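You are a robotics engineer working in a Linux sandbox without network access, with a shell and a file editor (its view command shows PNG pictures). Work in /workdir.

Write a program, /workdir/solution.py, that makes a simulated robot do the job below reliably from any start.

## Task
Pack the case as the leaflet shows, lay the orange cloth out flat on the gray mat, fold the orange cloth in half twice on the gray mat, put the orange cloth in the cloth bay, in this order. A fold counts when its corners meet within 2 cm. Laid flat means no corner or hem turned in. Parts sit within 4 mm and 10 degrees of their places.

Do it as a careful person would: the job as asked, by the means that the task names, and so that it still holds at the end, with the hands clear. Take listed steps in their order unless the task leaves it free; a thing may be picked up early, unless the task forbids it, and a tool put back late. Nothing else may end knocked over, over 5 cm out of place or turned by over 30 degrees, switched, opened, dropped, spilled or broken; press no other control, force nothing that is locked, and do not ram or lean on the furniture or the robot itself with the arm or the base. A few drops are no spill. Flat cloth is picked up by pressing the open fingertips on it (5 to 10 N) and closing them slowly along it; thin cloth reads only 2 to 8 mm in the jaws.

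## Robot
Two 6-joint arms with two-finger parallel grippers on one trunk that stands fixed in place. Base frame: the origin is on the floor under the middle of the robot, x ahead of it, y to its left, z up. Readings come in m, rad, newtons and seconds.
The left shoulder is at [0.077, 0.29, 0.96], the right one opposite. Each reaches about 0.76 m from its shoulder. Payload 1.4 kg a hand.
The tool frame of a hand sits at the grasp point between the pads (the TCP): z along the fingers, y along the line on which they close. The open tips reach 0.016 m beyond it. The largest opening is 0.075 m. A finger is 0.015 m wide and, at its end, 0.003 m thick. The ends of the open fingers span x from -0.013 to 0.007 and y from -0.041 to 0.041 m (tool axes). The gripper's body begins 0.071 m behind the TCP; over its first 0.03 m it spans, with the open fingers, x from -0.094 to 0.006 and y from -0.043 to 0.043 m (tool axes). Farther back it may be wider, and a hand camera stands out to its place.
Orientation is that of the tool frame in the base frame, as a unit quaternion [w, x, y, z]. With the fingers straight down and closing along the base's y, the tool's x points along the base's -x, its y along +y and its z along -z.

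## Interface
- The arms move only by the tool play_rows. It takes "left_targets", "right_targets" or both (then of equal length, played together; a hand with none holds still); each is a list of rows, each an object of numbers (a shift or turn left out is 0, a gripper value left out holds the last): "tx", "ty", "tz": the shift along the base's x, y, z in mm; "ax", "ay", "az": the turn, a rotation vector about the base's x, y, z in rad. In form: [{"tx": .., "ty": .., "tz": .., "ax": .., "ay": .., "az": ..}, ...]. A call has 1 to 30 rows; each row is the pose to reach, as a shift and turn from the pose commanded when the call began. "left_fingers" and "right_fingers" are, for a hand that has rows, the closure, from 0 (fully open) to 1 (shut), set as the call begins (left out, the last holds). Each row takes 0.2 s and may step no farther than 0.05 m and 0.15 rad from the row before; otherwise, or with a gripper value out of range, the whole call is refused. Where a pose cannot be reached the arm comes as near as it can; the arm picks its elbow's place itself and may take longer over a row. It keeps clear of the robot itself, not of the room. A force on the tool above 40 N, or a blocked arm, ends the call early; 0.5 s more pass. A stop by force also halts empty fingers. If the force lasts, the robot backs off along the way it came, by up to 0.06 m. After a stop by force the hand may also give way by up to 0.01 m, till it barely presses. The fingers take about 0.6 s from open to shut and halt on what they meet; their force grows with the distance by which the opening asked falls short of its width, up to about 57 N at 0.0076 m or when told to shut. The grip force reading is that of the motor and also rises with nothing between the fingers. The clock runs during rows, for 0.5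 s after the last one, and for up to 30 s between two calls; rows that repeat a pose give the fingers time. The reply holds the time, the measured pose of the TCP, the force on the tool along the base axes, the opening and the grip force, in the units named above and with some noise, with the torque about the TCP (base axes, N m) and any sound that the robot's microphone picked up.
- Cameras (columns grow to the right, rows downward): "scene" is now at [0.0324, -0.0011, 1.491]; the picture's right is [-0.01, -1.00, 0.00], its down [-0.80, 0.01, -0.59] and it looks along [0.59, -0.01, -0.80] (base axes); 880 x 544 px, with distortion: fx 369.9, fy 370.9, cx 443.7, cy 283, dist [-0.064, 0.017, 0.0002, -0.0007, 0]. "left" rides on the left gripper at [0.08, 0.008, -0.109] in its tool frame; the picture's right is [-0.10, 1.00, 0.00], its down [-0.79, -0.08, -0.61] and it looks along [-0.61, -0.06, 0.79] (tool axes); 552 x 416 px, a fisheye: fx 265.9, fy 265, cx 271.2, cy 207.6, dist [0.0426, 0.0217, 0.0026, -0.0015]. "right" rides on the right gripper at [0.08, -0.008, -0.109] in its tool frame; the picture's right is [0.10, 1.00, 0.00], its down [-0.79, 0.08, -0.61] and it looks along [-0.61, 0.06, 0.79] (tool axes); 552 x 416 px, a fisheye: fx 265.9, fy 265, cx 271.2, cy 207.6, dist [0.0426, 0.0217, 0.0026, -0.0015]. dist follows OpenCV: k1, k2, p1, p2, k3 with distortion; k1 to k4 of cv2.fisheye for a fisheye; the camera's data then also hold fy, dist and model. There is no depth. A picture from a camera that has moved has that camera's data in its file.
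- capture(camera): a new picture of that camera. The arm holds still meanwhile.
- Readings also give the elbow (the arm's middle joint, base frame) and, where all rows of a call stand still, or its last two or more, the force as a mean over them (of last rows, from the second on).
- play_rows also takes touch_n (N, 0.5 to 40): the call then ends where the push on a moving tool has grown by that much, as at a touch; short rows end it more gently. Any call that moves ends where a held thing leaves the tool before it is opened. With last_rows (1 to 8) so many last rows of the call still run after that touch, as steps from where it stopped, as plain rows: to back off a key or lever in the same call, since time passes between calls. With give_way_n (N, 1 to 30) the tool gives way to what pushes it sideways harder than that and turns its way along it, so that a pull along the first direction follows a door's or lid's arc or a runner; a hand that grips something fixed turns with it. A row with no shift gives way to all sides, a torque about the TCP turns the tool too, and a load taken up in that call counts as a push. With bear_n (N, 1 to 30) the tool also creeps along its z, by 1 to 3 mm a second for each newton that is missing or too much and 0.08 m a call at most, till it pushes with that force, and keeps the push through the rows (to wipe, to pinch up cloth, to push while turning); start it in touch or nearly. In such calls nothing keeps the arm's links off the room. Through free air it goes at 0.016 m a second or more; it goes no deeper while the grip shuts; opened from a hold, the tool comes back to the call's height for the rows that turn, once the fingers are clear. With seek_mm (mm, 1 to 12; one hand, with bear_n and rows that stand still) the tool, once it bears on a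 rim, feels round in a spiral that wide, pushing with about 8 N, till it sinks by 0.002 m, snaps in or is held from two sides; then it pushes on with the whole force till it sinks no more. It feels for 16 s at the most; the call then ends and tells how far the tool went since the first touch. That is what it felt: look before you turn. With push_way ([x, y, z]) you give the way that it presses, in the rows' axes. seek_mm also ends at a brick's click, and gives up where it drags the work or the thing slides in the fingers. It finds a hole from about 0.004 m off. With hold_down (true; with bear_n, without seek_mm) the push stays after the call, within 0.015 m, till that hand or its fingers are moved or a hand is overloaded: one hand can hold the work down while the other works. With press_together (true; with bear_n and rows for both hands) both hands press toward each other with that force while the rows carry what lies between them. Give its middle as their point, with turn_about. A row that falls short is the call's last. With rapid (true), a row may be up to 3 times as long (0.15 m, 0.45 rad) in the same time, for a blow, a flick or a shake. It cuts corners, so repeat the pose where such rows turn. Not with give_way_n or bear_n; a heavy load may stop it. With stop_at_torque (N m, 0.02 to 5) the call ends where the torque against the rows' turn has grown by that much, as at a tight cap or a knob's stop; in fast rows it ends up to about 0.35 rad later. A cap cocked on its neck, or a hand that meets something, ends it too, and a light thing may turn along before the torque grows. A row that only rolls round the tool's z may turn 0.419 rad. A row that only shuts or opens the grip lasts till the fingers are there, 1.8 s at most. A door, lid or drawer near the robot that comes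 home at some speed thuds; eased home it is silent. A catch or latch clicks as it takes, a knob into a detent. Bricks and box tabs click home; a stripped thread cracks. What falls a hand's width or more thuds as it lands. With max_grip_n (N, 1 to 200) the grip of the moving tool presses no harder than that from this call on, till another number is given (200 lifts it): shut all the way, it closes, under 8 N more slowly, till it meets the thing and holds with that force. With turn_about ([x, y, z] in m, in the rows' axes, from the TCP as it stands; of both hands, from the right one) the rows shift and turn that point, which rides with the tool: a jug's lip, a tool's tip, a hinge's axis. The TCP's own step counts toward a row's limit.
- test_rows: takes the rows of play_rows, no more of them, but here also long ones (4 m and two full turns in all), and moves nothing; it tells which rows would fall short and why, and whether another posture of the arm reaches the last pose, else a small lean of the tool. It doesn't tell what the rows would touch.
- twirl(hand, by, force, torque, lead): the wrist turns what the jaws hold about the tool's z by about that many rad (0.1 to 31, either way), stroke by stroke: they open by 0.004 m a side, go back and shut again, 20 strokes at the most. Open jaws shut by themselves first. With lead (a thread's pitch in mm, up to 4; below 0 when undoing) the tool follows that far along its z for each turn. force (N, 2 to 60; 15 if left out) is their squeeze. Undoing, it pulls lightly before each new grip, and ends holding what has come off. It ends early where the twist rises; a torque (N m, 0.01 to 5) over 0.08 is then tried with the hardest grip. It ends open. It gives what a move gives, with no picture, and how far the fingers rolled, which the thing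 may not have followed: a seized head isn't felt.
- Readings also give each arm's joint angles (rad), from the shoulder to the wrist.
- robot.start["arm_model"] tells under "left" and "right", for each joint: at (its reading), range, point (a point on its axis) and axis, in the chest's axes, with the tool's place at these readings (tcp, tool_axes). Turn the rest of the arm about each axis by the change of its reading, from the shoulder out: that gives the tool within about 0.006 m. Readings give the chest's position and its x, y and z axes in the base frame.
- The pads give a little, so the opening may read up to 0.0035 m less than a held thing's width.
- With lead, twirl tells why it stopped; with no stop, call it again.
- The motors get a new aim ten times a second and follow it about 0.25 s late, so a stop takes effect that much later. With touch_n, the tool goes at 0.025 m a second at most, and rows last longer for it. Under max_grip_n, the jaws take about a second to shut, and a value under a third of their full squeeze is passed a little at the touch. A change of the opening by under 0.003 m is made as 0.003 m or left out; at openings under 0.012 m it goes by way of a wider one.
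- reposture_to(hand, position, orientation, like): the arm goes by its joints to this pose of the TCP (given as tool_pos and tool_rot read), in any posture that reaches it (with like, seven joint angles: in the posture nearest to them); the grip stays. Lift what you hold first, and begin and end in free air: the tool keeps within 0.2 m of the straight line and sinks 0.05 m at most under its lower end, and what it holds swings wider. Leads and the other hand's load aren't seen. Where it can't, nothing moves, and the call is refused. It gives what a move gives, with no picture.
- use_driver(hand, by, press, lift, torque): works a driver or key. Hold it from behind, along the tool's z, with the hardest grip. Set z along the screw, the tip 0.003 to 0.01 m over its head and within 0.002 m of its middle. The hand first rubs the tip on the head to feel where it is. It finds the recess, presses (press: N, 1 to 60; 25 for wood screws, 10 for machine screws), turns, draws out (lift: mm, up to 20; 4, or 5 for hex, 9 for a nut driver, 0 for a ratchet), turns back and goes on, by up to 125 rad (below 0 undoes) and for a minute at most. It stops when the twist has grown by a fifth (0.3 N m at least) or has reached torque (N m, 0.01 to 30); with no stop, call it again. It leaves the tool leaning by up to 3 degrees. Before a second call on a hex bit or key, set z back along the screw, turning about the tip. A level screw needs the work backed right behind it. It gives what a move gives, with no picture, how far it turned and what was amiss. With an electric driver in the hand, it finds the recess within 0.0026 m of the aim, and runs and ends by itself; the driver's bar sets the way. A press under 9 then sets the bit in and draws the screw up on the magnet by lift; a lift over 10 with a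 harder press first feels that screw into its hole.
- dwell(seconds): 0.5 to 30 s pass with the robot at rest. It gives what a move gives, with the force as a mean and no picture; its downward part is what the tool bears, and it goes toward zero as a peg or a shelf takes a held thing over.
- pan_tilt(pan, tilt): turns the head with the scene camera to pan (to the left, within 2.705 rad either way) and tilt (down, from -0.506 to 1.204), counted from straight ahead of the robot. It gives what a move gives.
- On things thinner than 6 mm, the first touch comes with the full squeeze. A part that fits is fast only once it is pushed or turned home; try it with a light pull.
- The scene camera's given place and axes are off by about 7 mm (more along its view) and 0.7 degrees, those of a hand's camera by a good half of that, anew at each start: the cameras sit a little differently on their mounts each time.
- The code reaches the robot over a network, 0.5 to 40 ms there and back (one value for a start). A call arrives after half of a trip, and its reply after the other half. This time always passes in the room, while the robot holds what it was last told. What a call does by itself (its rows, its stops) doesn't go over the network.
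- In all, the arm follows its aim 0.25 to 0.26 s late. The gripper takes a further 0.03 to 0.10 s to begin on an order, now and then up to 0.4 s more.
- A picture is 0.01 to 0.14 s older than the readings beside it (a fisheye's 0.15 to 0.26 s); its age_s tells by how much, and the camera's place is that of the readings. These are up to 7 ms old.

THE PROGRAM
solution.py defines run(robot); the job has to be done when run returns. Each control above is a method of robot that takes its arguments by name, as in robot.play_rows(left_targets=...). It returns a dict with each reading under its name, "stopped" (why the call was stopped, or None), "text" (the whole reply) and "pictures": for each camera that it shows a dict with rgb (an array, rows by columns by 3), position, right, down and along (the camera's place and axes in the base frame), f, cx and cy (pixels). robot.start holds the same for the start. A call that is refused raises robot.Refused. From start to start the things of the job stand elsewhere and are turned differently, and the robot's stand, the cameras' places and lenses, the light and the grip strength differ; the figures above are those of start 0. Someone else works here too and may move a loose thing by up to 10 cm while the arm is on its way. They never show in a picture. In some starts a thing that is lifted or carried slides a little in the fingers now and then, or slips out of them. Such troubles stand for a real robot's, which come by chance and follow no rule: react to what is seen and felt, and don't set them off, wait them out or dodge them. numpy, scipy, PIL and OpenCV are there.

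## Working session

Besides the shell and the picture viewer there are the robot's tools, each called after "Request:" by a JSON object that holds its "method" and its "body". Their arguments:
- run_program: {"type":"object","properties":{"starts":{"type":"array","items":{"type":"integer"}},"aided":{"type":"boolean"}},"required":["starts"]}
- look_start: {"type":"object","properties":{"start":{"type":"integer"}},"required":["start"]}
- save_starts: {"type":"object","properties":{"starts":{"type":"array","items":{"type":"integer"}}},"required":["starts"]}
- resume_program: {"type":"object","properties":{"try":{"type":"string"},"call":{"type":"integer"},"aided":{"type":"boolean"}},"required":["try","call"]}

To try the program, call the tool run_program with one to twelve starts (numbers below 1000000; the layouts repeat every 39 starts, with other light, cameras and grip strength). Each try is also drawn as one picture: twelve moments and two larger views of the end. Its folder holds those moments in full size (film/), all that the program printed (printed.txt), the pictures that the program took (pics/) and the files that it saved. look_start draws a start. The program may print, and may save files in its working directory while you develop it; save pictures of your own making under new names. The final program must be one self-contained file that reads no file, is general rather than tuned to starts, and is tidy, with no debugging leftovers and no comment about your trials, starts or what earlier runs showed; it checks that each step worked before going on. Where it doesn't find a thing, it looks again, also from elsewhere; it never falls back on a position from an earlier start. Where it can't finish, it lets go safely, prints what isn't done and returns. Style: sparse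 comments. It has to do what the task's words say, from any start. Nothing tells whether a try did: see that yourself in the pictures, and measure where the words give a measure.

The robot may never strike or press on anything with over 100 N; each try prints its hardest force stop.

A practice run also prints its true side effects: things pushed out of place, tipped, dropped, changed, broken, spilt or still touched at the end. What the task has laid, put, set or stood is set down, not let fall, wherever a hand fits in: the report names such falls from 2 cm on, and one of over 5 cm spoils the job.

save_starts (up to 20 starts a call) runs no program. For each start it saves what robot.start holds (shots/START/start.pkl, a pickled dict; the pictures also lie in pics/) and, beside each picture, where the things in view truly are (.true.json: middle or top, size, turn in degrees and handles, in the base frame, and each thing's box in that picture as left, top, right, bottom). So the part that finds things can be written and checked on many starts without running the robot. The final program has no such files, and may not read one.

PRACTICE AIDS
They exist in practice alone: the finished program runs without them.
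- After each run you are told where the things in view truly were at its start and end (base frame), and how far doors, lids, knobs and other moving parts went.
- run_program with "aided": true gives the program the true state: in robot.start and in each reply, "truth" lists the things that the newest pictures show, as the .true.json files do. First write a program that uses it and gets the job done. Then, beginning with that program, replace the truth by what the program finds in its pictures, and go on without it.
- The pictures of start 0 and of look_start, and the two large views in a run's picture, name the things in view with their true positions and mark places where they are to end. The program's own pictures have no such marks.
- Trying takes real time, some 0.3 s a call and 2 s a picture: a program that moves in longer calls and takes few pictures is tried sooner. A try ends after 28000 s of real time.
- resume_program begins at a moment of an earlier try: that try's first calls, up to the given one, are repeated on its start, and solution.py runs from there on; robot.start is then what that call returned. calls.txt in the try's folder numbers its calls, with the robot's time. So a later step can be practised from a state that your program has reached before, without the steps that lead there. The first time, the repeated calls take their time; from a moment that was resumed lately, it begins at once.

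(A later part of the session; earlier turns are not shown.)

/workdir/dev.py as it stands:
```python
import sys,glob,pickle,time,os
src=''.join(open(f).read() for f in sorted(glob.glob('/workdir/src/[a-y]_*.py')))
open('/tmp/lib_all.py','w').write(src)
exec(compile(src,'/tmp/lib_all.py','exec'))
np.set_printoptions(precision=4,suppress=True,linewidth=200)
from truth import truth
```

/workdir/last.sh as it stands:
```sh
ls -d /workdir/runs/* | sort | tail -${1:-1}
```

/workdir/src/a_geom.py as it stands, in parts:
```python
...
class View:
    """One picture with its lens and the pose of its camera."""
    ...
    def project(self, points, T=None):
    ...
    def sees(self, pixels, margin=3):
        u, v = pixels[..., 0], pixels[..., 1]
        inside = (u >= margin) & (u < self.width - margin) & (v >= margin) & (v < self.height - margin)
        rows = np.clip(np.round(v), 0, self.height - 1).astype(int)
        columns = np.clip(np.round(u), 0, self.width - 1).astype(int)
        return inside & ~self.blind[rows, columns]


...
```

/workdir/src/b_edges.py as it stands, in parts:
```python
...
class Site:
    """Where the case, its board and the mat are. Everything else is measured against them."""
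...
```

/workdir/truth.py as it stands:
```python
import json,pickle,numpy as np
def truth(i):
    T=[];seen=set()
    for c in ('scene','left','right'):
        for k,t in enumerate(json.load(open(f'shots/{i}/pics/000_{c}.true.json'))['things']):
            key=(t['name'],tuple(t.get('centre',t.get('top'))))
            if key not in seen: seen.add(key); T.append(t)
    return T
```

Request:
{"method": "run_program", "body": {"starts": [0,1,4,7,8,11,14,19,25,32,33,35]}}

```text
start 0: the program ran to its end; ended at 49 s after 24 calls; force stops 0; side effects: none; picture: runs/008_start0/film.png
truly, at the start (base frame, m): splicing block middle [0.3, -0.381, 0.764], turned 5.0 degrees; leader roll middle [0.418, -0.372, 0.757], turned 75.0 degrees; leader roll middle [0.411, -0.461, 0.753], turned 178.0 degrees; splicing roll middle [0.31, -0.53, 0.748], turned -111.0 degrees; head brush middle [0.58, -0.435, 0.784], turned 35.0 degrees; oil bottle middle [0.572, -0.343, 0.786], turned -160.0 degrees; head cleaner bottle middle [0.491, -0.483, 0.778], turned -9.0 degrees; swab tube middle [0.572, -0.527, 0.779], turned 74.0 degrees; orange cloth middle [0.459, 0.244, 0.753], its own corners [[0.447, 0.353, 0.746], [0.47, 0.293, 0.741], [0.539, 0.15, 0.746], [0.383, 0.254, 0.741]], 29% lying open; gray mat top [0.445, 0.14, 0.74], turned -90.0 degrees; cloth bay top [0.508, -0.182, 0.753], turned -90.0 degrees; case board middle [0.445, -0.26, 0.744], turned -90.0 degrees; tape care case middle [0.445, -0.182, 0.774], turned -90.0 degrees
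truly, at the end (base frame, m): splicing block middle [0.3, -0.381, 0.764], turned 5.0 degrees; leader roll middle [0.418, -0.372, 0.757], turned 75.0 degrees; leader roll middle [0.411, -0.461, 0.753], turned 178.0 degrees; splicing roll middle [0.31, -0.53, 0.748], turned -111.0 degrees; head brush middle [0.58, -0.435, 0.784], turned 35.0 degrees; oil bottle middle [0.572, -0.343, 0.786], turned -160.0 degrees; head cleaner bottle middle [0.491, -0.483, 0.778], turned -9.0 degrees; swab tube middle [0.572, -0.527, 0.779], turned 74.0 degrees; orange cloth middle [0.459, 0.244, 0.753], its own corners [[0.447, 0.353, 0.746], [0.47, 0.293, 0.741], [0.539, 0.15, 0.746], [0.383, 0.254, 0.741]], 29% lying open; gray mat top [0.445, 0.14, 0.74], turned -90.0 degrees; cloth bay top [0.508, -0.182, 0.753], turned -90.0 degrees

start 1: the program ran to its end; ended at 49 s after 24 calls; force stops 0; side effects: none; picture: runs/008_start1/film.png
truly, at the start (base frame, m): splicing block middle [0.281, -0.46, 0.764], turned 0.0 degrees; leader roll middle [0.391, -0.452, 0.757], turned -102.0 degrees; leader roll middle [0.277, -0.382, 0.757], turned -90.0 degrees; splicing roll middle [0.264, -0.542, 0.748], turned 60.0 degrees; head brush middle [0.487, -0.444, 0.784], turned 154.0 degrees; oil bottle middle [0.412, -0.58, 0.777], turned 1.0 degrees; head cleaner bottle middle [0.544, -0.425, 0.787], turned 130.0 degrees; swab tube middle [0.45, -0.544, 0.755], turned 178.0 degrees; orange cloth middle [0.388, 0.194, 0.758], its own corners [[0.372, 0.286, 0.741], [0.399, 0.211, 0.741], [0.457, 0.119, 0.741], [0.3, 0.17, 0.741]], 27% lying open; gray mat top [0.395, 0.09, 0.74], turned -90.0 degrees; cloth bay top [0.458, -0.232, 0.753], turned -90.0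 degrees; case board middle [0.395, -0.31, 0.744], turned -90.0 degrees; tape care case middle [0.395, -0.232, 0.774], turned -90.0 degrees
truly, at the end (base frame, m): splicing block middle [0.281, -0.46, 0.764], turned 0.0 degrees; leader roll middle [0.391, -0.452, 0.757], turned -102.0 degrees; leader roll middle [0.277, -0.382, 0.757], turned -90.0 degrees; splicing roll middle [0.264, -0.542, 0.748], turned 60.0 degrees; head brush middle [0.487, -0.444, 0.784], turned 154.0 degrees; oil bottle middle [0.412, -0.58, 0.777], turned 1.0 degrees; head cleaner bottle middle [0.544, -0.425, 0.787], turned 130.0 degrees; swab tube middle [0.45, -0.544, 0.755], turned 178.0 degrees; orange cloth middle [0.388, 0.194, 0.758], its own corners [[0.372, 0.286, 0.741], [0.399, 0.211, 0.741], [0.457, 0.119, 0.741], [0.3, 0.17, 0.741]], 27% lying open; gray mat top [0.395, 0.09, 0.74], turned -90.0 degrees; cloth bay top [0.458, -0.232, 0.753], turned -90.0 degrees; case board middle [0.395, -0.31, 0.744], turned -90.0 degrees; tape care case middle [0.395, -0.232, 0.774], turned -90.0 degrees

start 4: the program ran to its end; ended at 50 s after 25 calls; force stops 0; side effects: none; picture: runs/008_start4/film.png
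truly, at the start (base frame, m): splicing block middle [0.289, -0.515, 0.761], turned -138.0 degrees; leader roll middle [0.519, -0.376, 0.757], turned -172.0 degrees; leader roll middle [0.383, -0.537, 0.748], turned 70.0 degrees; splicing roll middle [0.512, -0.541, 0.748], turned -126.0 degrees; head brush middle [0.44, -0.449, 0.784], turned -168.0 degrees; oil bottle middle [0.449, -0.583, 0.777], turned -101.0 degrees; head cleaner bottle middle [0.427, -0.373, 0.787], turned -105.0 degrees; swab tube middle [0.365, -0.408, 0.788], turned 50.0 degrees; orange cloth middle [0.349, 0.141, 0.754], its own corners [[0.34, 0.259, 0.741], [0.364, 0.176, 0.741], [0.417, 0.072, 0.741], [0.421, 0.143, 0.741]], 25% lying open; gray mat top [0.395, 0.09, 0.74], turned -90.0 degrees; cloth bay top [0.458, -0.232, 0.753], turned -90.0 degrees; case board middle [0.395, -0.31, 0.744], turned -90.0 degrees; tape care case middle [0.395, -0.232, 0.774], turned -90.0 degrees
truly, at the end (base frame, m): splicing block middle [0.289, -0.515, 0.761], turned -138.0 degrees; leader roll middle [0.519, -0.376, 0.757], turned -172.0 degrees; leader roll middle [0.383, -0.537, 0.748], turned 70.0 degrees; splicing roll middle [0.512, -0.541, 0.748], turned -126.0 degrees; head brush middle [0.44, -0.449, 0.784], turned -168.0 degrees; oil bottle middle [0.449, -0.583, 0.777], turned -101.0 degrees; head cleaner bottle middle [0.427, -0.373, 0.787], turned -105.0 degrees; swab tube middle [0.365, -0.408, 0.788], turned 50.0 degrees; orange cloth middle [0.349, 0.141, 0.754], its own corners [[0.34, 0.259, 0.741], [0.364, 0.176, 0.741], [0.417, 0.072, 0.741], [0.421, 0.143, 0.741]], 25% lying open; gray mat top [0.395, 0.09, 0.74], turned -90.0 degrees; cloth bay top [0.458, -0.232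, 0.753], turned -90.0 degrees; case board middle [0.395, -0.31, 0.744], turned -90.0 degrees; tape care case middle [0.395, -0.232, 0.774], turned -90.0 degrees

start 7: the program ran to its end; ended at 51 s after 25 calls; force stops 0; side effects: none; picture: runs/008_start7/film.png
truly, at the start (base frame, m): splicing block middle [0.474, -0.631, 0.755], turned 26.0 degrees; leader roll middle [0.389, -0.611, 0.748], turned 139.0 degrees; leader roll middle [0.383, -0.499, 0.757], turned -84.0 degrees; splicing roll middle [0.292, -0.558, 0.753], turned -172.0 degrees; head brush middle [0.461, -0.47, 0.784], turned 12.0 degrees; oil bottle middle [0.252, -0.619, 0.777], turned -132.0 degrees; head cleaner bottle middle [0.519, -0.488, 0.787], turned -111.0 degrees; swab tube middle [0.355, -0.419, 0.788], turned 50.0 degrees; orange cloth middle [0.414, 0.115, 0.757], its own corners [[0.416, 0.23, 0.741], [0.421, 0.134, 0.741], [0.478, 0.009, 0.741], [0.332, 0.11, 0.741]], 27% lying open; gray mat top [0.395, 0.04, 0.74], turned -90.0 degrees; cloth bay top [0.458, -0.282, 0.753], turned -90.0 degrees; case board middle [0.395, -0.36, 0.744], turned -90.0 degrees; tape care case middle [0.395, -0.282, 0.774], turned -90.0 degrees
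truly, at the end (base frame, m): splicing block middle [0.474, -0.631, 0.755], turned 26.0 degrees; leader roll middle [0.389, -0.611, 0.748], turned 139.0 degrees; leader roll middle [0.383, -0.499, 0.757], turned -84.0 degrees; splicing roll middle [0.292, -0.558, 0.753], turned -172.0 degrees; head brush middle [0.461, -0.47, 0.784], turned 12.0 degrees; oil bottle middle [0.252, -0.619, 0.777], turned -132.0 degrees; head cleaner bottle middle [0.519, -0.488, 0.787], turned -111.0 degrees; swab tube middle [0.355, -0.419, 0.788], turned 50.0 degrees; orange cloth middle [0.414, 0.115, 0.757], its own corners [[0.416, 0.23, 0.741], [0.421, 0.134, 0.741], [0.478, 0.009, 0.741], [0.332, 0.11, 0.741]], 27% lying open; gray mat top [0.395, 0.04, 0.74], turned -90.0 degrees; cloth bay top [0.458, -0.282, 0.753], turned -90.0 degrees; case board middle [0.395, -0.36, 0.744], turned -90.0 degrees; tape care case middle [0.395, -0.282, 0.774], turned -90.0 degrees

start 8: the program ran to its end; ended at 48 s after 24 calls; force stops 0; side effects: none; picture: runs/008_start8/film.png
truly, at the start (base frame, m): splicing block middle [0.353, -0.403, 0.763], turned -85.0 degrees; leader roll middle [0.307, -0.282, 0.757], turned -90.0 degrees; leader roll middle [0.209, -0.29, 0.757], turned -173.0 degrees; splicing roll middle [0.416, -0.377, 0.757], turned -11.0 degrees; head brush middle [0.304, -0.408, 0.775], turned 63.0 degrees; oil bottle middle [0.299, -0.477, 0.777], turned -165.0 degrees; head cleaner bottle middle [0.487, -0.463, 0.778], turned 113.0 degrees; swab tube middle [0.404, -0.467, 0.779], turned -71.0 degrees; orange cloth middle [0.301, 0.241, 0.758], its own corners [[0.289, 0.354, 0.742], [0.305, 0.265, 0.741], [0.369, 0.173, 0.741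], [0.227, 0.194, 0.741]], 23% lying open; gray mat top [0.345, 0.19, 0.74], turned -90.0 degrees; cloth bay top [0.408, -0.132, 0.753], turned -90.0 degrees; case board middle [0.345, -0.21, 0.744], turned -90.0 degrees; tape care case middle [0.345, -0.132, 0.774], turned -90.0 degrees; case leaflet middle [0.667, -0.024, 0.873], turned -80.0 degrees; blue t-shirt middle [0.635, -0.396, 0.775], its own corners (two of the hem, then the upper outer ends) [[0.63, -0.477, 0.742], [0.612, -0.401, 0.741], [0.733, -0.38, 0.741], [0.562, -0.457, 0.743]], the middle of its top edge [0.688, -0.304, 0.742], 17% lying open
truly, at the end (base frame, m): splicing block middle [0.353, -0.403, 0.763], turned -85.0 degrees; leader roll middle [0.307, -0.282, 0.757], turned -90.0 degrees; leader roll middle [0.209, -0.29, 0.757], turned -173.0 degrees; splicing roll middle [0.416, -0.377, 0.757], turned -11.0 degrees; head brush middle [0.304, -0.408, 0.775], turned 63.0 degrees; oil bottle middle [0.299, -0.477, 0.777], turned -165.0 degrees; head cleaner bottle middle [0.487, -0.463, 0.778], turned 113.0 degrees; swab tube middle [0.404, -0.467, 0.779], turned -71.0 degrees; orange cloth middle [0.301, 0.241, 0.758], its own corners [[0.289, 0.354, 0.742], [0.305, 0.265, 0.741], [0.369, 0.173, 0.741], [0.227, 0.194, 0.741]], 23% lying open; gray mat top [0.345, 0.19, 0.74], turned -90.0 degrees; cloth bay top [0.408, -0.132, 0.753], turned -90.0 degrees

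start 11: the program ran to its end; ended at 51 s after 25 calls; force stops 0; side effects: none; picture: runs/008_start11/film.png
truly, at the start (base frame, m): splicing block middle [0.434, -0.67, 0.755], turned 62.0 degrees; leader roll middle [0.207, -0.484, 0.757], turned 75.0 degrees; leader roll middle [0.252, -0.6, 0.756], turned 1.0 degrees; splicing roll middle [0.301, -0.478, 0.757], turned 39.0 degrees; head brush middle [0.297, -0.68, 0.775], turned 38.0 degrees; oil bottle middle [0.369, -0.494, 0.786], turned 21.0 degrees; head cleaner bottle middle [0.481, -0.498, 0.787], turned -90.0 degrees; swab tube middle [0.492, -0.585, 0.788], turned 2.0 degrees; orange cloth middle [0.332, 0.11, 0.757], its own corners [[0.339, 0.215, 0.741], [0.339, 0.137, 0.74], [0.395, -0.011, 0.741], [0.249, 0.132, 0.741]], 31% lying open; gray mat top [0.345, -0.01, 0.74], turned -90.0 degrees; cloth bay top [0.408, -0.332, 0.753], turned -90.0 degrees; case board middle [0.345, -0.41, 0.744], turned -90.0 degrees; tape care case middle [0.345, -0.332, 0.774], turned -90.0 degrees; case leaflet middle [0.664, -0.058, 0.873], turned -84.0 degrees
truly, at the end (base frame, m): splicing block middle [0.434, -0.67, 0.755], turned 62.0 degrees; leader roll middle [0.207, -0.484, 0.757], turned 75.0 degrees; leader roll middle [0.252, -0.6, 0.756], turned 1.0 degrees; splicing roll middle [0.301, -0.478, 0.757], turned 39.0 degrees; head brush middle [0.297, -0.68, 0.775], turned 38.0 degrees; oil bottle middle [0.369, -0.494, 0.786], turned 21.0 degrees; head cleaner bottle middle [0.481, -0.498, 0.787], turned -90.0 degrees; swab tube middle [0.492, -0.585, 0.788], turned 2.0 degrees; orange cloth middle [0.332, 0.11, 0.757], its own corners [[0.339, 0.215, 0.741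], [0.339, 0.137, 0.74], [0.395, -0.011, 0.741], [0.249, 0.132, 0.741]], 31% lying open; gray mat top [0.345, -0.01, 0.74], turned -90.0 degrees; cloth bay top [0.408, -0.332, 0.753], turned -90.0 degrees; case board middle [0.345, -0.41, 0.744], turned -90.0 degrees; tape care case middle [0.345, -0.332, 0.774], turned -90.0 degrees

start 14: the program ran to its end; ended at 49 s after 24 calls; force stops 0; side effects: none; picture: runs/008_start14/film.png
truly, at the start (base frame, m): splicing block middle [0.511, -0.567, 0.755], turned -23.0 degrees; leader roll middle [0.322, -0.386, 0.757], turned -176.0 degrees; leader roll middle [0.249, -0.382, 0.757], turned -94.0 degrees; splicing roll middle [0.512, -0.372, 0.757], turned 104.0 degrees; head brush middle [0.424, -0.572, 0.775], turned -146.0 degrees; oil bottle middle [0.441, -0.395, 0.786], turned 39.0 degrees; head cleaner bottle middle [0.339, -0.573, 0.778], turned -35.0 degrees; swab tube middle [0.379, -0.535, 0.755], turned 23.0 degrees; orange cloth middle [0.332, 0.104, 0.757], its own corners [[0.341, 0.222, 0.743], [0.343, 0.125, 0.741], [0.399, 0.035, 0.741], [0.235, 0.097, 0.74]], 28% lying open; gray mat top [0.395, 0.09, 0.74], turned -90.0 degrees; cloth bay top [0.458, -0.232, 0.753], turned -90.0 degrees; case board middle [0.395, -0.31, 0.744], turned -90.0 degrees; tape care case middle [0.395, -0.232, 0.774], turned -90.0 degrees
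truly, at the end (base frame, m): splicing block middle [0.511, -0.567, 0.755], turned -23.0 degrees; leader roll middle [0.322, -0.386, 0.757], turned -176.0 degrees; leader roll middle [0.249, -0.382, 0.757], turned -94.0 degrees; splicing roll middle [0.512, -0.372, 0.757], turned 104.0 degrees; head brush middle [0.424, -0.572, 0.775], turned -146.0 degrees; oil bottle middle [0.441, -0.395, 0.786], turned 39.0 degrees; head cleaner bottle middle [0.339, -0.573, 0.778], turned -35.0 degrees; swab tube middle [0.379, -0.535, 0.755], turned 23.0 degrees; orange cloth middle [0.332, 0.104, 0.757], its own corners [[0.341, 0.222, 0.743], [0.343, 0.125, 0.741], [0.399, 0.035, 0.741], [0.235, 0.097, 0.74]], 28% lying open; gray mat top [0.395, 0.09, 0.74], turned -90.0 degrees; cloth bay top [0.458, -0.232, 0.753], turned -90.0 degrees; case board middle [0.395, -0.31, 0.744], turned -90.0 degrees

start 19: the program ran to its end; ended at 48 s after 24 calls; force stops 0; side effects: none; picture: runs/008_start19/film.png
truly, at the start (base frame, m): splicing block middle [0.546, -0.522, 0.755], turned 172.0 degrees; leader roll middle [0.312, -0.448, 0.756], turned 87.0 degrees; leader roll middle [0.297, -0.342, 0.757], turned -153.0 degrees; splicing roll middle [0.529, -0.344, 0.757], turned -16.0 degrees; head brush middle [0.518, -0.414, 0.784], turned 116.0 degrees; oil bottle middle [0.413, -0.331, 0.786], turned -119.0 degrees; head cleaner bottle middle [0.595, -0.348, 0.787], turned 126.0 degrees; swab tube middle [0.435, -0.509, 0.779], turned -155.0 degrees; orange cloth middle [0.396, 0.195, 0.754], its own corners [[0.374, 0.287, 0.741], [0.415, 0.22, 0.741], [0.476, 0.126, 0.741], [0.303, 0.143, 0.741]], 29% lying open; gray mat top [0.445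, 0.14, 0.74], turned -90.0 degrees; cloth bay top [0.508, -0.182, 0.753], turned -90.0 degrees; case board middle [0.445, -0.26, 0.744], turned -90.0 degrees; tape care case middle [0.445, -0.182, 0.774], turned -90.0 degrees
truly, at the end (base frame, m): splicing block middle [0.546, -0.522, 0.755], turned 172.0 degrees; leader roll middle [0.312, -0.448, 0.756], turned 87.0 degrees; leader roll middle [0.297, -0.342, 0.757], turned -153.0 degrees; splicing roll middle [0.529, -0.344, 0.757], turned -16.0 degrees; head brush middle [0.518, -0.414, 0.784], turned 116.0 degrees; oil bottle middle [0.413, -0.331, 0.786], turned -119.0 degrees; head cleaner bottle middle [0.595, -0.348, 0.787], turned 126.0 degrees; swab tube middle [0.435, -0.509, 0.779], turned -155.0 degrees; orange cloth middle [0.396, 0.195, 0.754], its own corners [[0.374, 0.287, 0.741], [0.415, 0.22, 0.741], [0.476, 0.126, 0.741], [0.303, 0.143, 0.741]], 29% lying open; gray mat top [0.445, 0.14, 0.74], turned -90.0 degrees; cloth bay top [0.508, -0.182, 0.753], turned -90.0 degrees

start 25: the program ran to its end; ended at 49 s after 24 calls; force stops 0; side effects: none; picture: runs/008_start25/film.png
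truly, at the start (base frame, m): splicing block middle [0.272, -0.514, 0.761], turned -84.0 degrees; leader roll middle [0.357, -0.382, 0.757], turned -90.0 degrees; leader roll middle [0.277, -0.382, 0.757], turned -90.0 degrees; splicing roll middle [0.529, -0.564, 0.748], turned 121.0 degrees; head brush middle [0.449, -0.543, 0.775], turned -135.0 degrees; oil bottle middle [0.253, -0.44, 0.786], turned -144.0 degrees; head cleaner bottle middle [0.441, -0.448, 0.787], turned 106.0 degrees; swab tube middle [0.535, -0.444, 0.788], turned -155.0 degrees; orange cloth middle [0.438, 0.186, 0.755], its own corners [[0.419, 0.274, 0.741], [0.448, 0.202, 0.741], [0.51, 0.105, 0.741], [0.345, 0.15, 0.741]], 27% lying open; gray mat top [0.395, 0.09, 0.74], turned -90.0 degrees; cloth bay top [0.458, -0.232, 0.753], turned -90.0 degrees; tape care case middle [0.395, -0.232, 0.774], turned -90.0 degrees; case board middle [0.395, -0.31, 0.744], turned -90.0 degrees; case leaflet middle [0.709, -0.094, 0.873], turned -101.0 degrees
truly, at the end (base frame, m): splicing block middle [0.272, -0.514, 0.761], turned -84.0 degrees; leader roll middle [0.357, -0.382, 0.757], turned -90.0 degrees; leader roll middle [0.277, -0.382, 0.757], turned -90.0 degrees; splicing roll middle [0.529, -0.564, 0.748], turned 121.0 degrees; head brush middle [0.449, -0.543, 0.775], turned -135.0 degrees; oil bottle middle [0.253, -0.44, 0.786], turned -144.0 degrees; head cleaner bottle middle [0.441, -0.448, 0.787], turned 106.0 degrees; swab tube middle [0.535, -0.444, 0.788], turned -155.0 degrees; orange cloth middle [0.438, 0.186, 0.755], its own corners [[0.419, 0.274, 0.741], [0.448, 0.202, 0.741], [0.51, 0.105, 0.741], [0.345, 0.15, 0.741]], 27% lying open; gray mat top [0.395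, 0.09, 0.74], turned -90.0 degrees; cloth bay top [0.458, -0.232, 0.753], turned -90.0 degrees; case board middle [0.395, -0.31, 0.744], turned -90.0 degrees; tape care case middle [0.395, -0.232, 0.774], turned -90.0 degrees

start 32: the program ran to its end; ended at 52 s after 27 calls; force stops 0; side effects: none; picture: runs/008_start32/film.png
truly, at the start (base frame, m): splicing block middle [0.494, -0.504, 0.764], turned 176.0 degrees; leader roll middle [0.37, -0.475, 0.757], turned 43.0 degrees; leader roll middle [0.19, -0.491, 0.757], turned 1.0 degrees; splicing roll middle [0.448, -0.565, 0.748], turned 6.0 degrees; head brush middle [0.271, -0.521, 0.784], turned -119.0 degrees; oil bottle middle [0.382, -0.541, 0.786], turned 77.0 degrees; head cleaner bottle middle [0.438, -0.629, 0.778], turned -44.0 degrees; swab tube middle [0.216, -0.6, 0.755], turned -180.0 degrees; orange cloth middle [0.386, 0.095, 0.754], its own corners [[0.378, 0.21, 0.743], [0.392, 0.123, 0.741], [0.432, 0.015, 0.742], [0.478, 0.106, 0.742]], 30% lying open; gray mat top [0.345, 0.04, 0.74], turned -90.0 degrees; cloth bay top [0.408, -0.282, 0.753], turned -90.0 degrees; case board middle [0.345, -0.36, 0.744], turned -90.0 degrees; tape care case middle [0.345, -0.282, 0.774], turned -90.0 degrees
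truly, at the end (base frame, m): splicing block middle [0.494, -0.504, 0.764], turned 176.0 degrees; leader roll middle [0.37, -0.475, 0.757], turned 43.0 degrees; leader roll middle [0.19, -0.491, 0.757], turned 1.0 degrees; splicing roll middle [0.448, -0.565, 0.748], turned 6.0 degrees; head brush middle [0.271, -0.521, 0.784], turned -119.0 degrees; oil bottle middle [0.382, -0.541, 0.786], turned 77.0 degrees; head cleaner bottle middle [0.438, -0.629, 0.778], turned -44.0 degrees; swab tube middle [0.216, -0.6, 0.755], turned -180.0 degrees; orange cloth middle [0.386, 0.095, 0.754], its own corners [[0.378, 0.21, 0.743], [0.392, 0.123, 0.741], [0.432, 0.015, 0.742], [0.478, 0.106, 0.742]], 30% lying open; gray mat top [0.345, 0.04, 0.74], turned -90.0 degrees; cloth bay top [0.408, -0.282, 0.753], turned -90.0 degrees; case board middle [0.345, -0.36, 0.744], turned -90.0 degrees; tape care case middle [0.345, -0.282, 0.774], turned -90.0 degrees

start 33: the program ran to its end; ended at 49 s after 24 calls; force stops 0; side effects: none; picture: runs/008_start33/film.png
truly, at the start (base frame, m): splicing block middle [0.289, -0.465, 0.751], turned -8.0 degrees; leader roll middle [0.307, -0.332, 0.757], turned -90.0 degrees; leader roll middle [0.227, -0.332, 0.757], turned -90.0 degrees; splicing roll middle [0.277, -0.525, 0.748], turned 130.0 degrees; head brush middle [0.337, -0.501, 0.775], turned -47.0 degrees; oil bottle middle [0.334, -0.406, 0.786], turned 78.0 degrees; head cleaner bottle middle [0.459, -0.37, 0.787], turned 124.0 degrees; swab tube middle [0.478, -0.501, 0.779], turned -132.0 degrees; orange cloth middle [0.319, 0.226, 0.754], its own corners [[0.321, 0.34, 0.741], [0.332, 0.266, 0.741], [0.402, 0.136, 0.741],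 [0.24, 0.218, 0.741]], 30% lying open; gray mat top [0.345, 0.14, 0.74], turned -90.0 degrees; cloth bay top [0.408, -0.182, 0.753], turned -90.0 degrees; case board middle [0.345, -0.26, 0.744], turned -90.0 degrees; tape care case middle [0.345, -0.182, 0.774], turned -90.0 degrees; case leaflet middle [0.664, 0.015, 0.873], turned -89.0 degrees; blue t-shirt middle [0.635, -0.446, 0.775], its own corners (two of the hem, then the upper outer ends) [[0.63, -0.527, 0.742], [0.612, -0.451, 0.741], [0.733, -0.43, 0.741], [0.562, -0.507, 0.743]], the middle of its top edge [0.688, -0.354, 0.742], 17% lying open
truly, at the end (base frame, m): splicing block middle [0.289, -0.465, 0.751], turned -8.0 degrees; leader roll middle [0.307, -0.332, 0.757], turned -90.0 degrees; leader roll middle [0.227, -0.332, 0.757], turned -90.0 degrees; splicing roll middle [0.277, -0.525, 0.748], turned 130.0 degrees; head brush middle [0.337, -0.501, 0.775], turned -47.0 degrees; oil bottle middle [0.334, -0.406, 0.786], turned 78.0 degrees; head cleaner bottle middle [0.459, -0.37, 0.787], turned 124.0 degrees; swab tube middle [0.478, -0.501, 0.779], turned -132.0 degrees; orange cloth middle [0.319, 0.226, 0.754], its own corners [[0.321, 0.34, 0.741], [0.332, 0.266, 0.741], [0.402, 0.136, 0.741], [0.24, 0.218, 0.741]], 30% lying open; gray mat top [0.345, 0.14, 0.74], turned -90.0 degrees; cloth bay top [0.408, -0.182, 0.753], turned -90.0 degrees

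start 35: the program ran to its end; ended at 49 s after 24 calls; force stops 0; side effects: none; picture: runs/008_start35/film.png
truly, at the start (base frame, m): splicing block middle [0.459, -0.424, 0.764], turned -54.0 degrees; leader roll middle [0.365, -0.576, 0.748], turned -30.0 degrees; leader roll middle [0.291, -0.551, 0.748], turned 4.0 degrees; splicing roll middle [0.246, -0.44, 0.757], turned -20.0 degrees; head brush middle [0.412, -0.542, 0.75], turned 1.0 degrees; oil bottle middle [0.516, -0.422, 0.786], turned 9.0 degrees; head cleaner bottle middle [0.372, -0.403, 0.787], turned -74.0 degrees; swab tube middle [0.535, -0.558, 0.779], turned -32.0 degrees; orange cloth middle [0.346, 0.196, 0.755], its own corners [[0.345, 0.312, 0.743], [0.368, 0.236, 0.741], [0.418, 0.099, 0.743], [0.278, 0.21, 0.741]], 28% lying open; gray mat top [0.395, 0.09, 0.74], turned -90.0 degrees; cloth bay top [0.458, -0.232, 0.753], turned -90.0 degrees; case board middle [0.395, -0.31, 0.744], turned -90.0 degrees; tape care case middle [0.395, -0.232, 0.774], turned -90.0 degrees
truly, at the end (base frame, m): splicing block middle [0.459, -0.424, 0.764], turned -54.0 degrees; leader roll middle [0.365, -0.576, 0.748], turned -30.0 degrees; leader roll middle [0.291, -0.551, 0.748], turned 4.0 degrees; splicing roll middle [0.246, -0.44, 0.757], turned -20.0 degrees; head brush middle [0.412, -0.542, 0.75], turned 1.0 degrees; oil bottle middle [0.516, -0.422, 0.786], turned 9.0 degrees; head cleaner bottle middle [0.372, -0.403, 0.787], turned -74.0 degrees; swab tube middle [0.535, -0.558, 0.779], turned -32.0 degrees; orange cloth middle [0.346, 0.196, 0.755], its own corners [[0.345, 0.312, 0.743], [0.368, 0.236, 0.741], [0.418, 0.099, 0.743], [0.278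, 0.21, 0.741]], 28% lying open; gray mat top [0.395, 0.09, 0.74], turned -90.0 degrees; cloth bay top [0.458, -0.232, 0.753], turned -90.0 degrees; case board middle [0.395, -0.31, 0.744], turned -90.0 degrees
```

```bash
cd /workdir && for d in $(./last.sh 12); do echo $d $(cat $d/log.txt | tr '\n' ' ' | cut -c1-300); done
```

```text
/workdir/runs/008_start0 [24 49s] cpu 4.6818 located [1, True, True, True, True, True] [24 49s] checkpoint cal call 24 [24 49s] wall 146.4309
/workdir/runs/008_start1 [24 49s] cpu 5.3169 located [1, True, True, True, True, True] [24 49s] checkpoint cal call 24 [24 49s] wall 186.3881
/workdir/runs/008_start11 [25 51s] cpu 5.4361 located [1, True, True, True, True, True] [25 51s] checkpoint cal call 25 [25 51s] wall 186.1322
/workdir/runs/008_start14 [24 49s] cpu 5.2400 located [1, True, True, True, True, True] [24 49s] checkpoint cal call 24 [24 49s] wall 81.7987
/workdir/runs/008_start19 [24 48s] cpu 4.7736 located [1, True, True, True, True, True] [24 48s] checkpoint cal call 24 [24 48s] wall 144.4852
/workdir/runs/008_start25 [24 49s] cpu 4.7322 located [1, True, True, True, True, True] [24 49s] checkpoint cal call 24 [24 49s] wall 75.2569
/workdir/runs/008_start32 [27 52s] cpu 5.7043 located [1, True, True, True, True, True] [27 52s] checkpoint cal call 27 [27 52s] wall 163.8161
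/workdir/runs/008_start33 [24 49s] cpu 4.9609 located [1, True, True, True, False, True] [24 49s] checkpoint cal call 24 [24 49s] wall 67.4447
/workdir/runs/008_start35 [24 49s] cpu 5.6516 located [1, True, True, True, True, True] [24 49s] checkpoint cal call 24 [24 49s] wall 99.7091
/workdir/runs/008_start4 [25 50s] cpu 4.9159 located [1, True, True, True, True, True] [25 50s] checkpoint cal call 25 [25 50s] wall 86.5875
/workdir/runs/008_start7 [25 50s] cpu 4.3218 located [1, True, True, True, True, True] [25 50s] checkpoint cal call 25 [25 50s] wall 88.8892
/workdir/runs/008_start8 [24 48s] cpu 5.2025 located [1, True, True, True, True, True] [24 48s] checkpoint cal call 24 [24 48s] wall 64.8570
```

```bash
cd /workdir && cat >> dev.py <<'EOF'
def unpack_views(ds):
    out=[]
    for d in ds:
        v=View.__new__(View); v.__dict__.update(d); v._tones={}; out.append(v)
    return out
def load_cp(path):
    n,d=pickle.load(open(path,'rb'))
    site=Site.__new__(Site); site.__dict__.update(d['site'])
    return site,unpack_views(d['extra'].get('views',[])),d
def tile(ims,cols,out):
    h=max(i.shape[0] for i in ims); w=max(i.shape[1] for i in ims)
    ims=[cv2.copyMakeBorder(i,0,h-i.shape[0],0,w-i.shape[1],0) for i in ims]
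    while len(ims)%cols: ims.append(ims[0]*0)
    cv2.imwrite(out,np.vstack([np.hstack(ims[i:i+cols]) for i in range(0,len(ims),cols)])[...,::-1])
EOF
cat > /tmp/v.py <<'EOF'
from dev import *
ims=[]
for s in (0,1,4,7,8,11,14,19,25,32,33,35):
    site,views,d=load_cp(f'runs/008_start{s}/cp_cal.pkl')
    im=views[4].rgb[:300,20:520].copy(); cv2.putText(im,str(s),(3,18),0,.7,(255,255,0),2); ims.append(im)
tile(ims,4,'v/a.png')
EOF
PYTHONPATH=. python3 /tmp/v.py
```

```text
Traceback (most recent call last):
  File "/tmp/v.py", line 1, in <module>
    from dev import *
  File "/workdir/dev.py", line 4, in <module>
    exec(compile(src,'/tmp/lib_all.py','exec'))
    ~~~~^^^^^^^^^^^^^^^^^^^^^^^^^^^^^^^^^^^^^^^
  File "/tmp/lib_all.py", line 4, in <module>
    import cv2
ModuleNotFoundError: No module named 'cv2'
```

View /workdir/v/a.png

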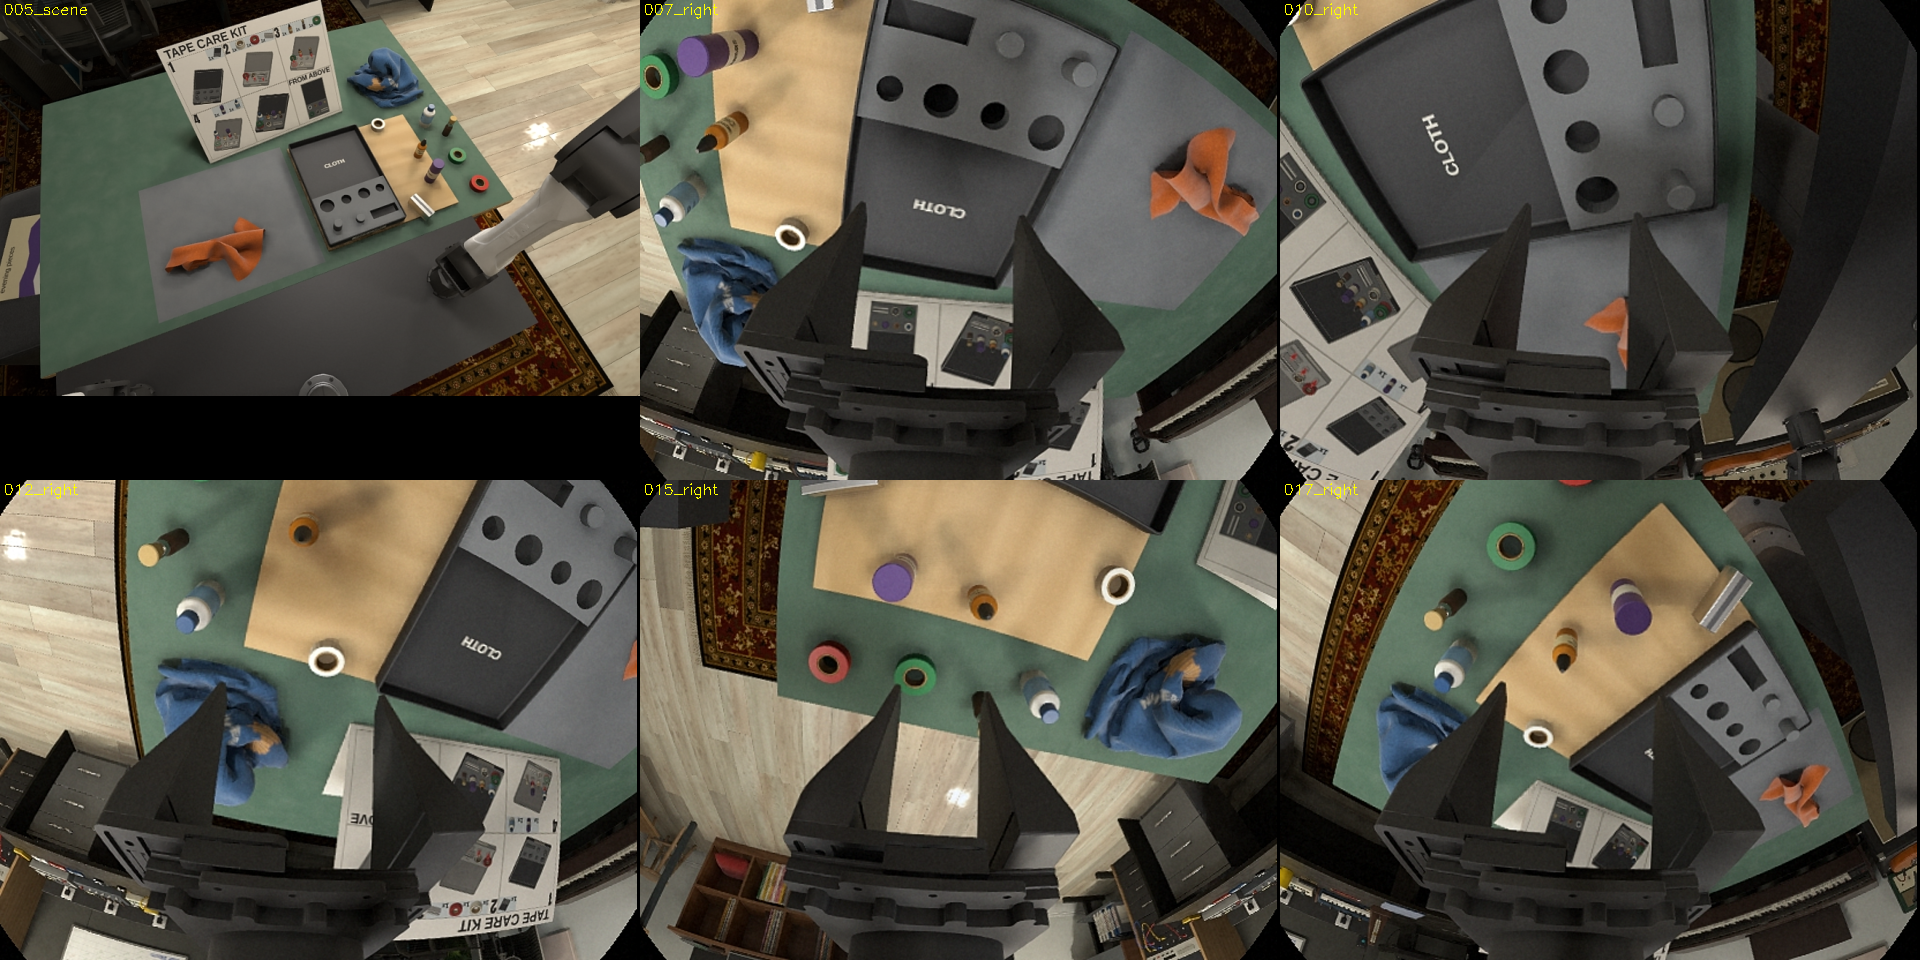

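```bash
cd /workdir && echo $PYTHONPATH && cat > py.sh <<'EOF'
#!/bin/bash
cd /workdir; PYTHONPATH=$PYTHONPATH:/workdir exec python3 "$@"
EOF
chmod +x py.sh; ./py.sh /tmp/v.py
```

```text
(no output)
```

View /workdir/v/a.png

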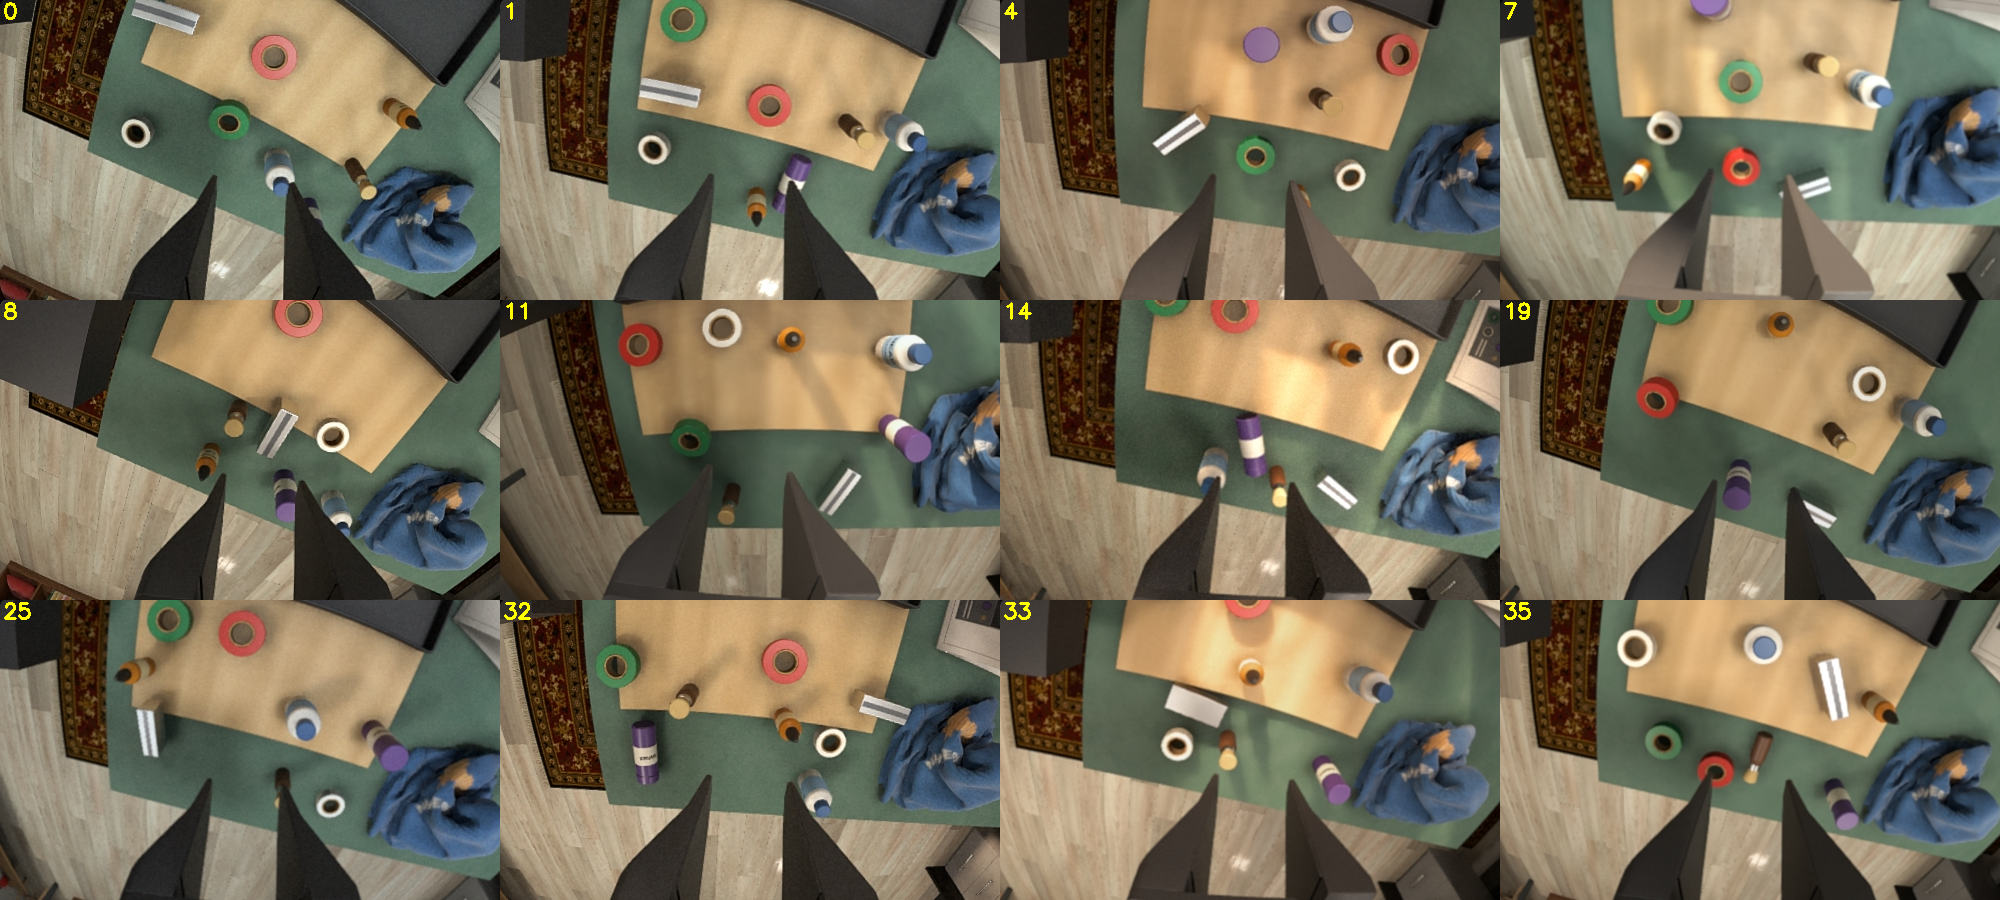

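```bash
cd /workdir && cat > /tmp/v.py <<'EOF'
from dev import *
def zoom(v,p,half=45,k=4):
    u,w=v.project(np.array(p)); 
    if not v.sees(np.array([u,w])): return None
    im=cv2.getRectSubPix(v.rgb,(2*half,2*half),(float(u),float(w))); return cv2.resize(im,None,fx=k,fy=k,interpolation=cv2.INTER_CUBIC)
ims=[]
for s,name in ((33,'splicing block'),(35,'splicing block'),(4,'splicing block'),(32,'swab tube'),(35,'head brush')):
    site,views,d=load_cp(f'runs/008_start{s}/cp_cal.pkl')
    T=truth(s); off=site.poses['case'][:3,3]-[*[t for t in T if t['name']=='tape care case'][0]['centre'][:2],0]
    p=[t for t in T if t['name']==name][0]['centre']+off
    row=[zoom(v,p,40 if v.fisheye else 20,4 if v.fisheye else 8) for v in views]
    row=[r for r in row if r is not None][:5]
    ims+=row+[row[0]*0]*(5-len(row))
tile(ims,5,'v/a.png')
EOF
./py.sh /tmp/v.py
```

```text
(no output)
```

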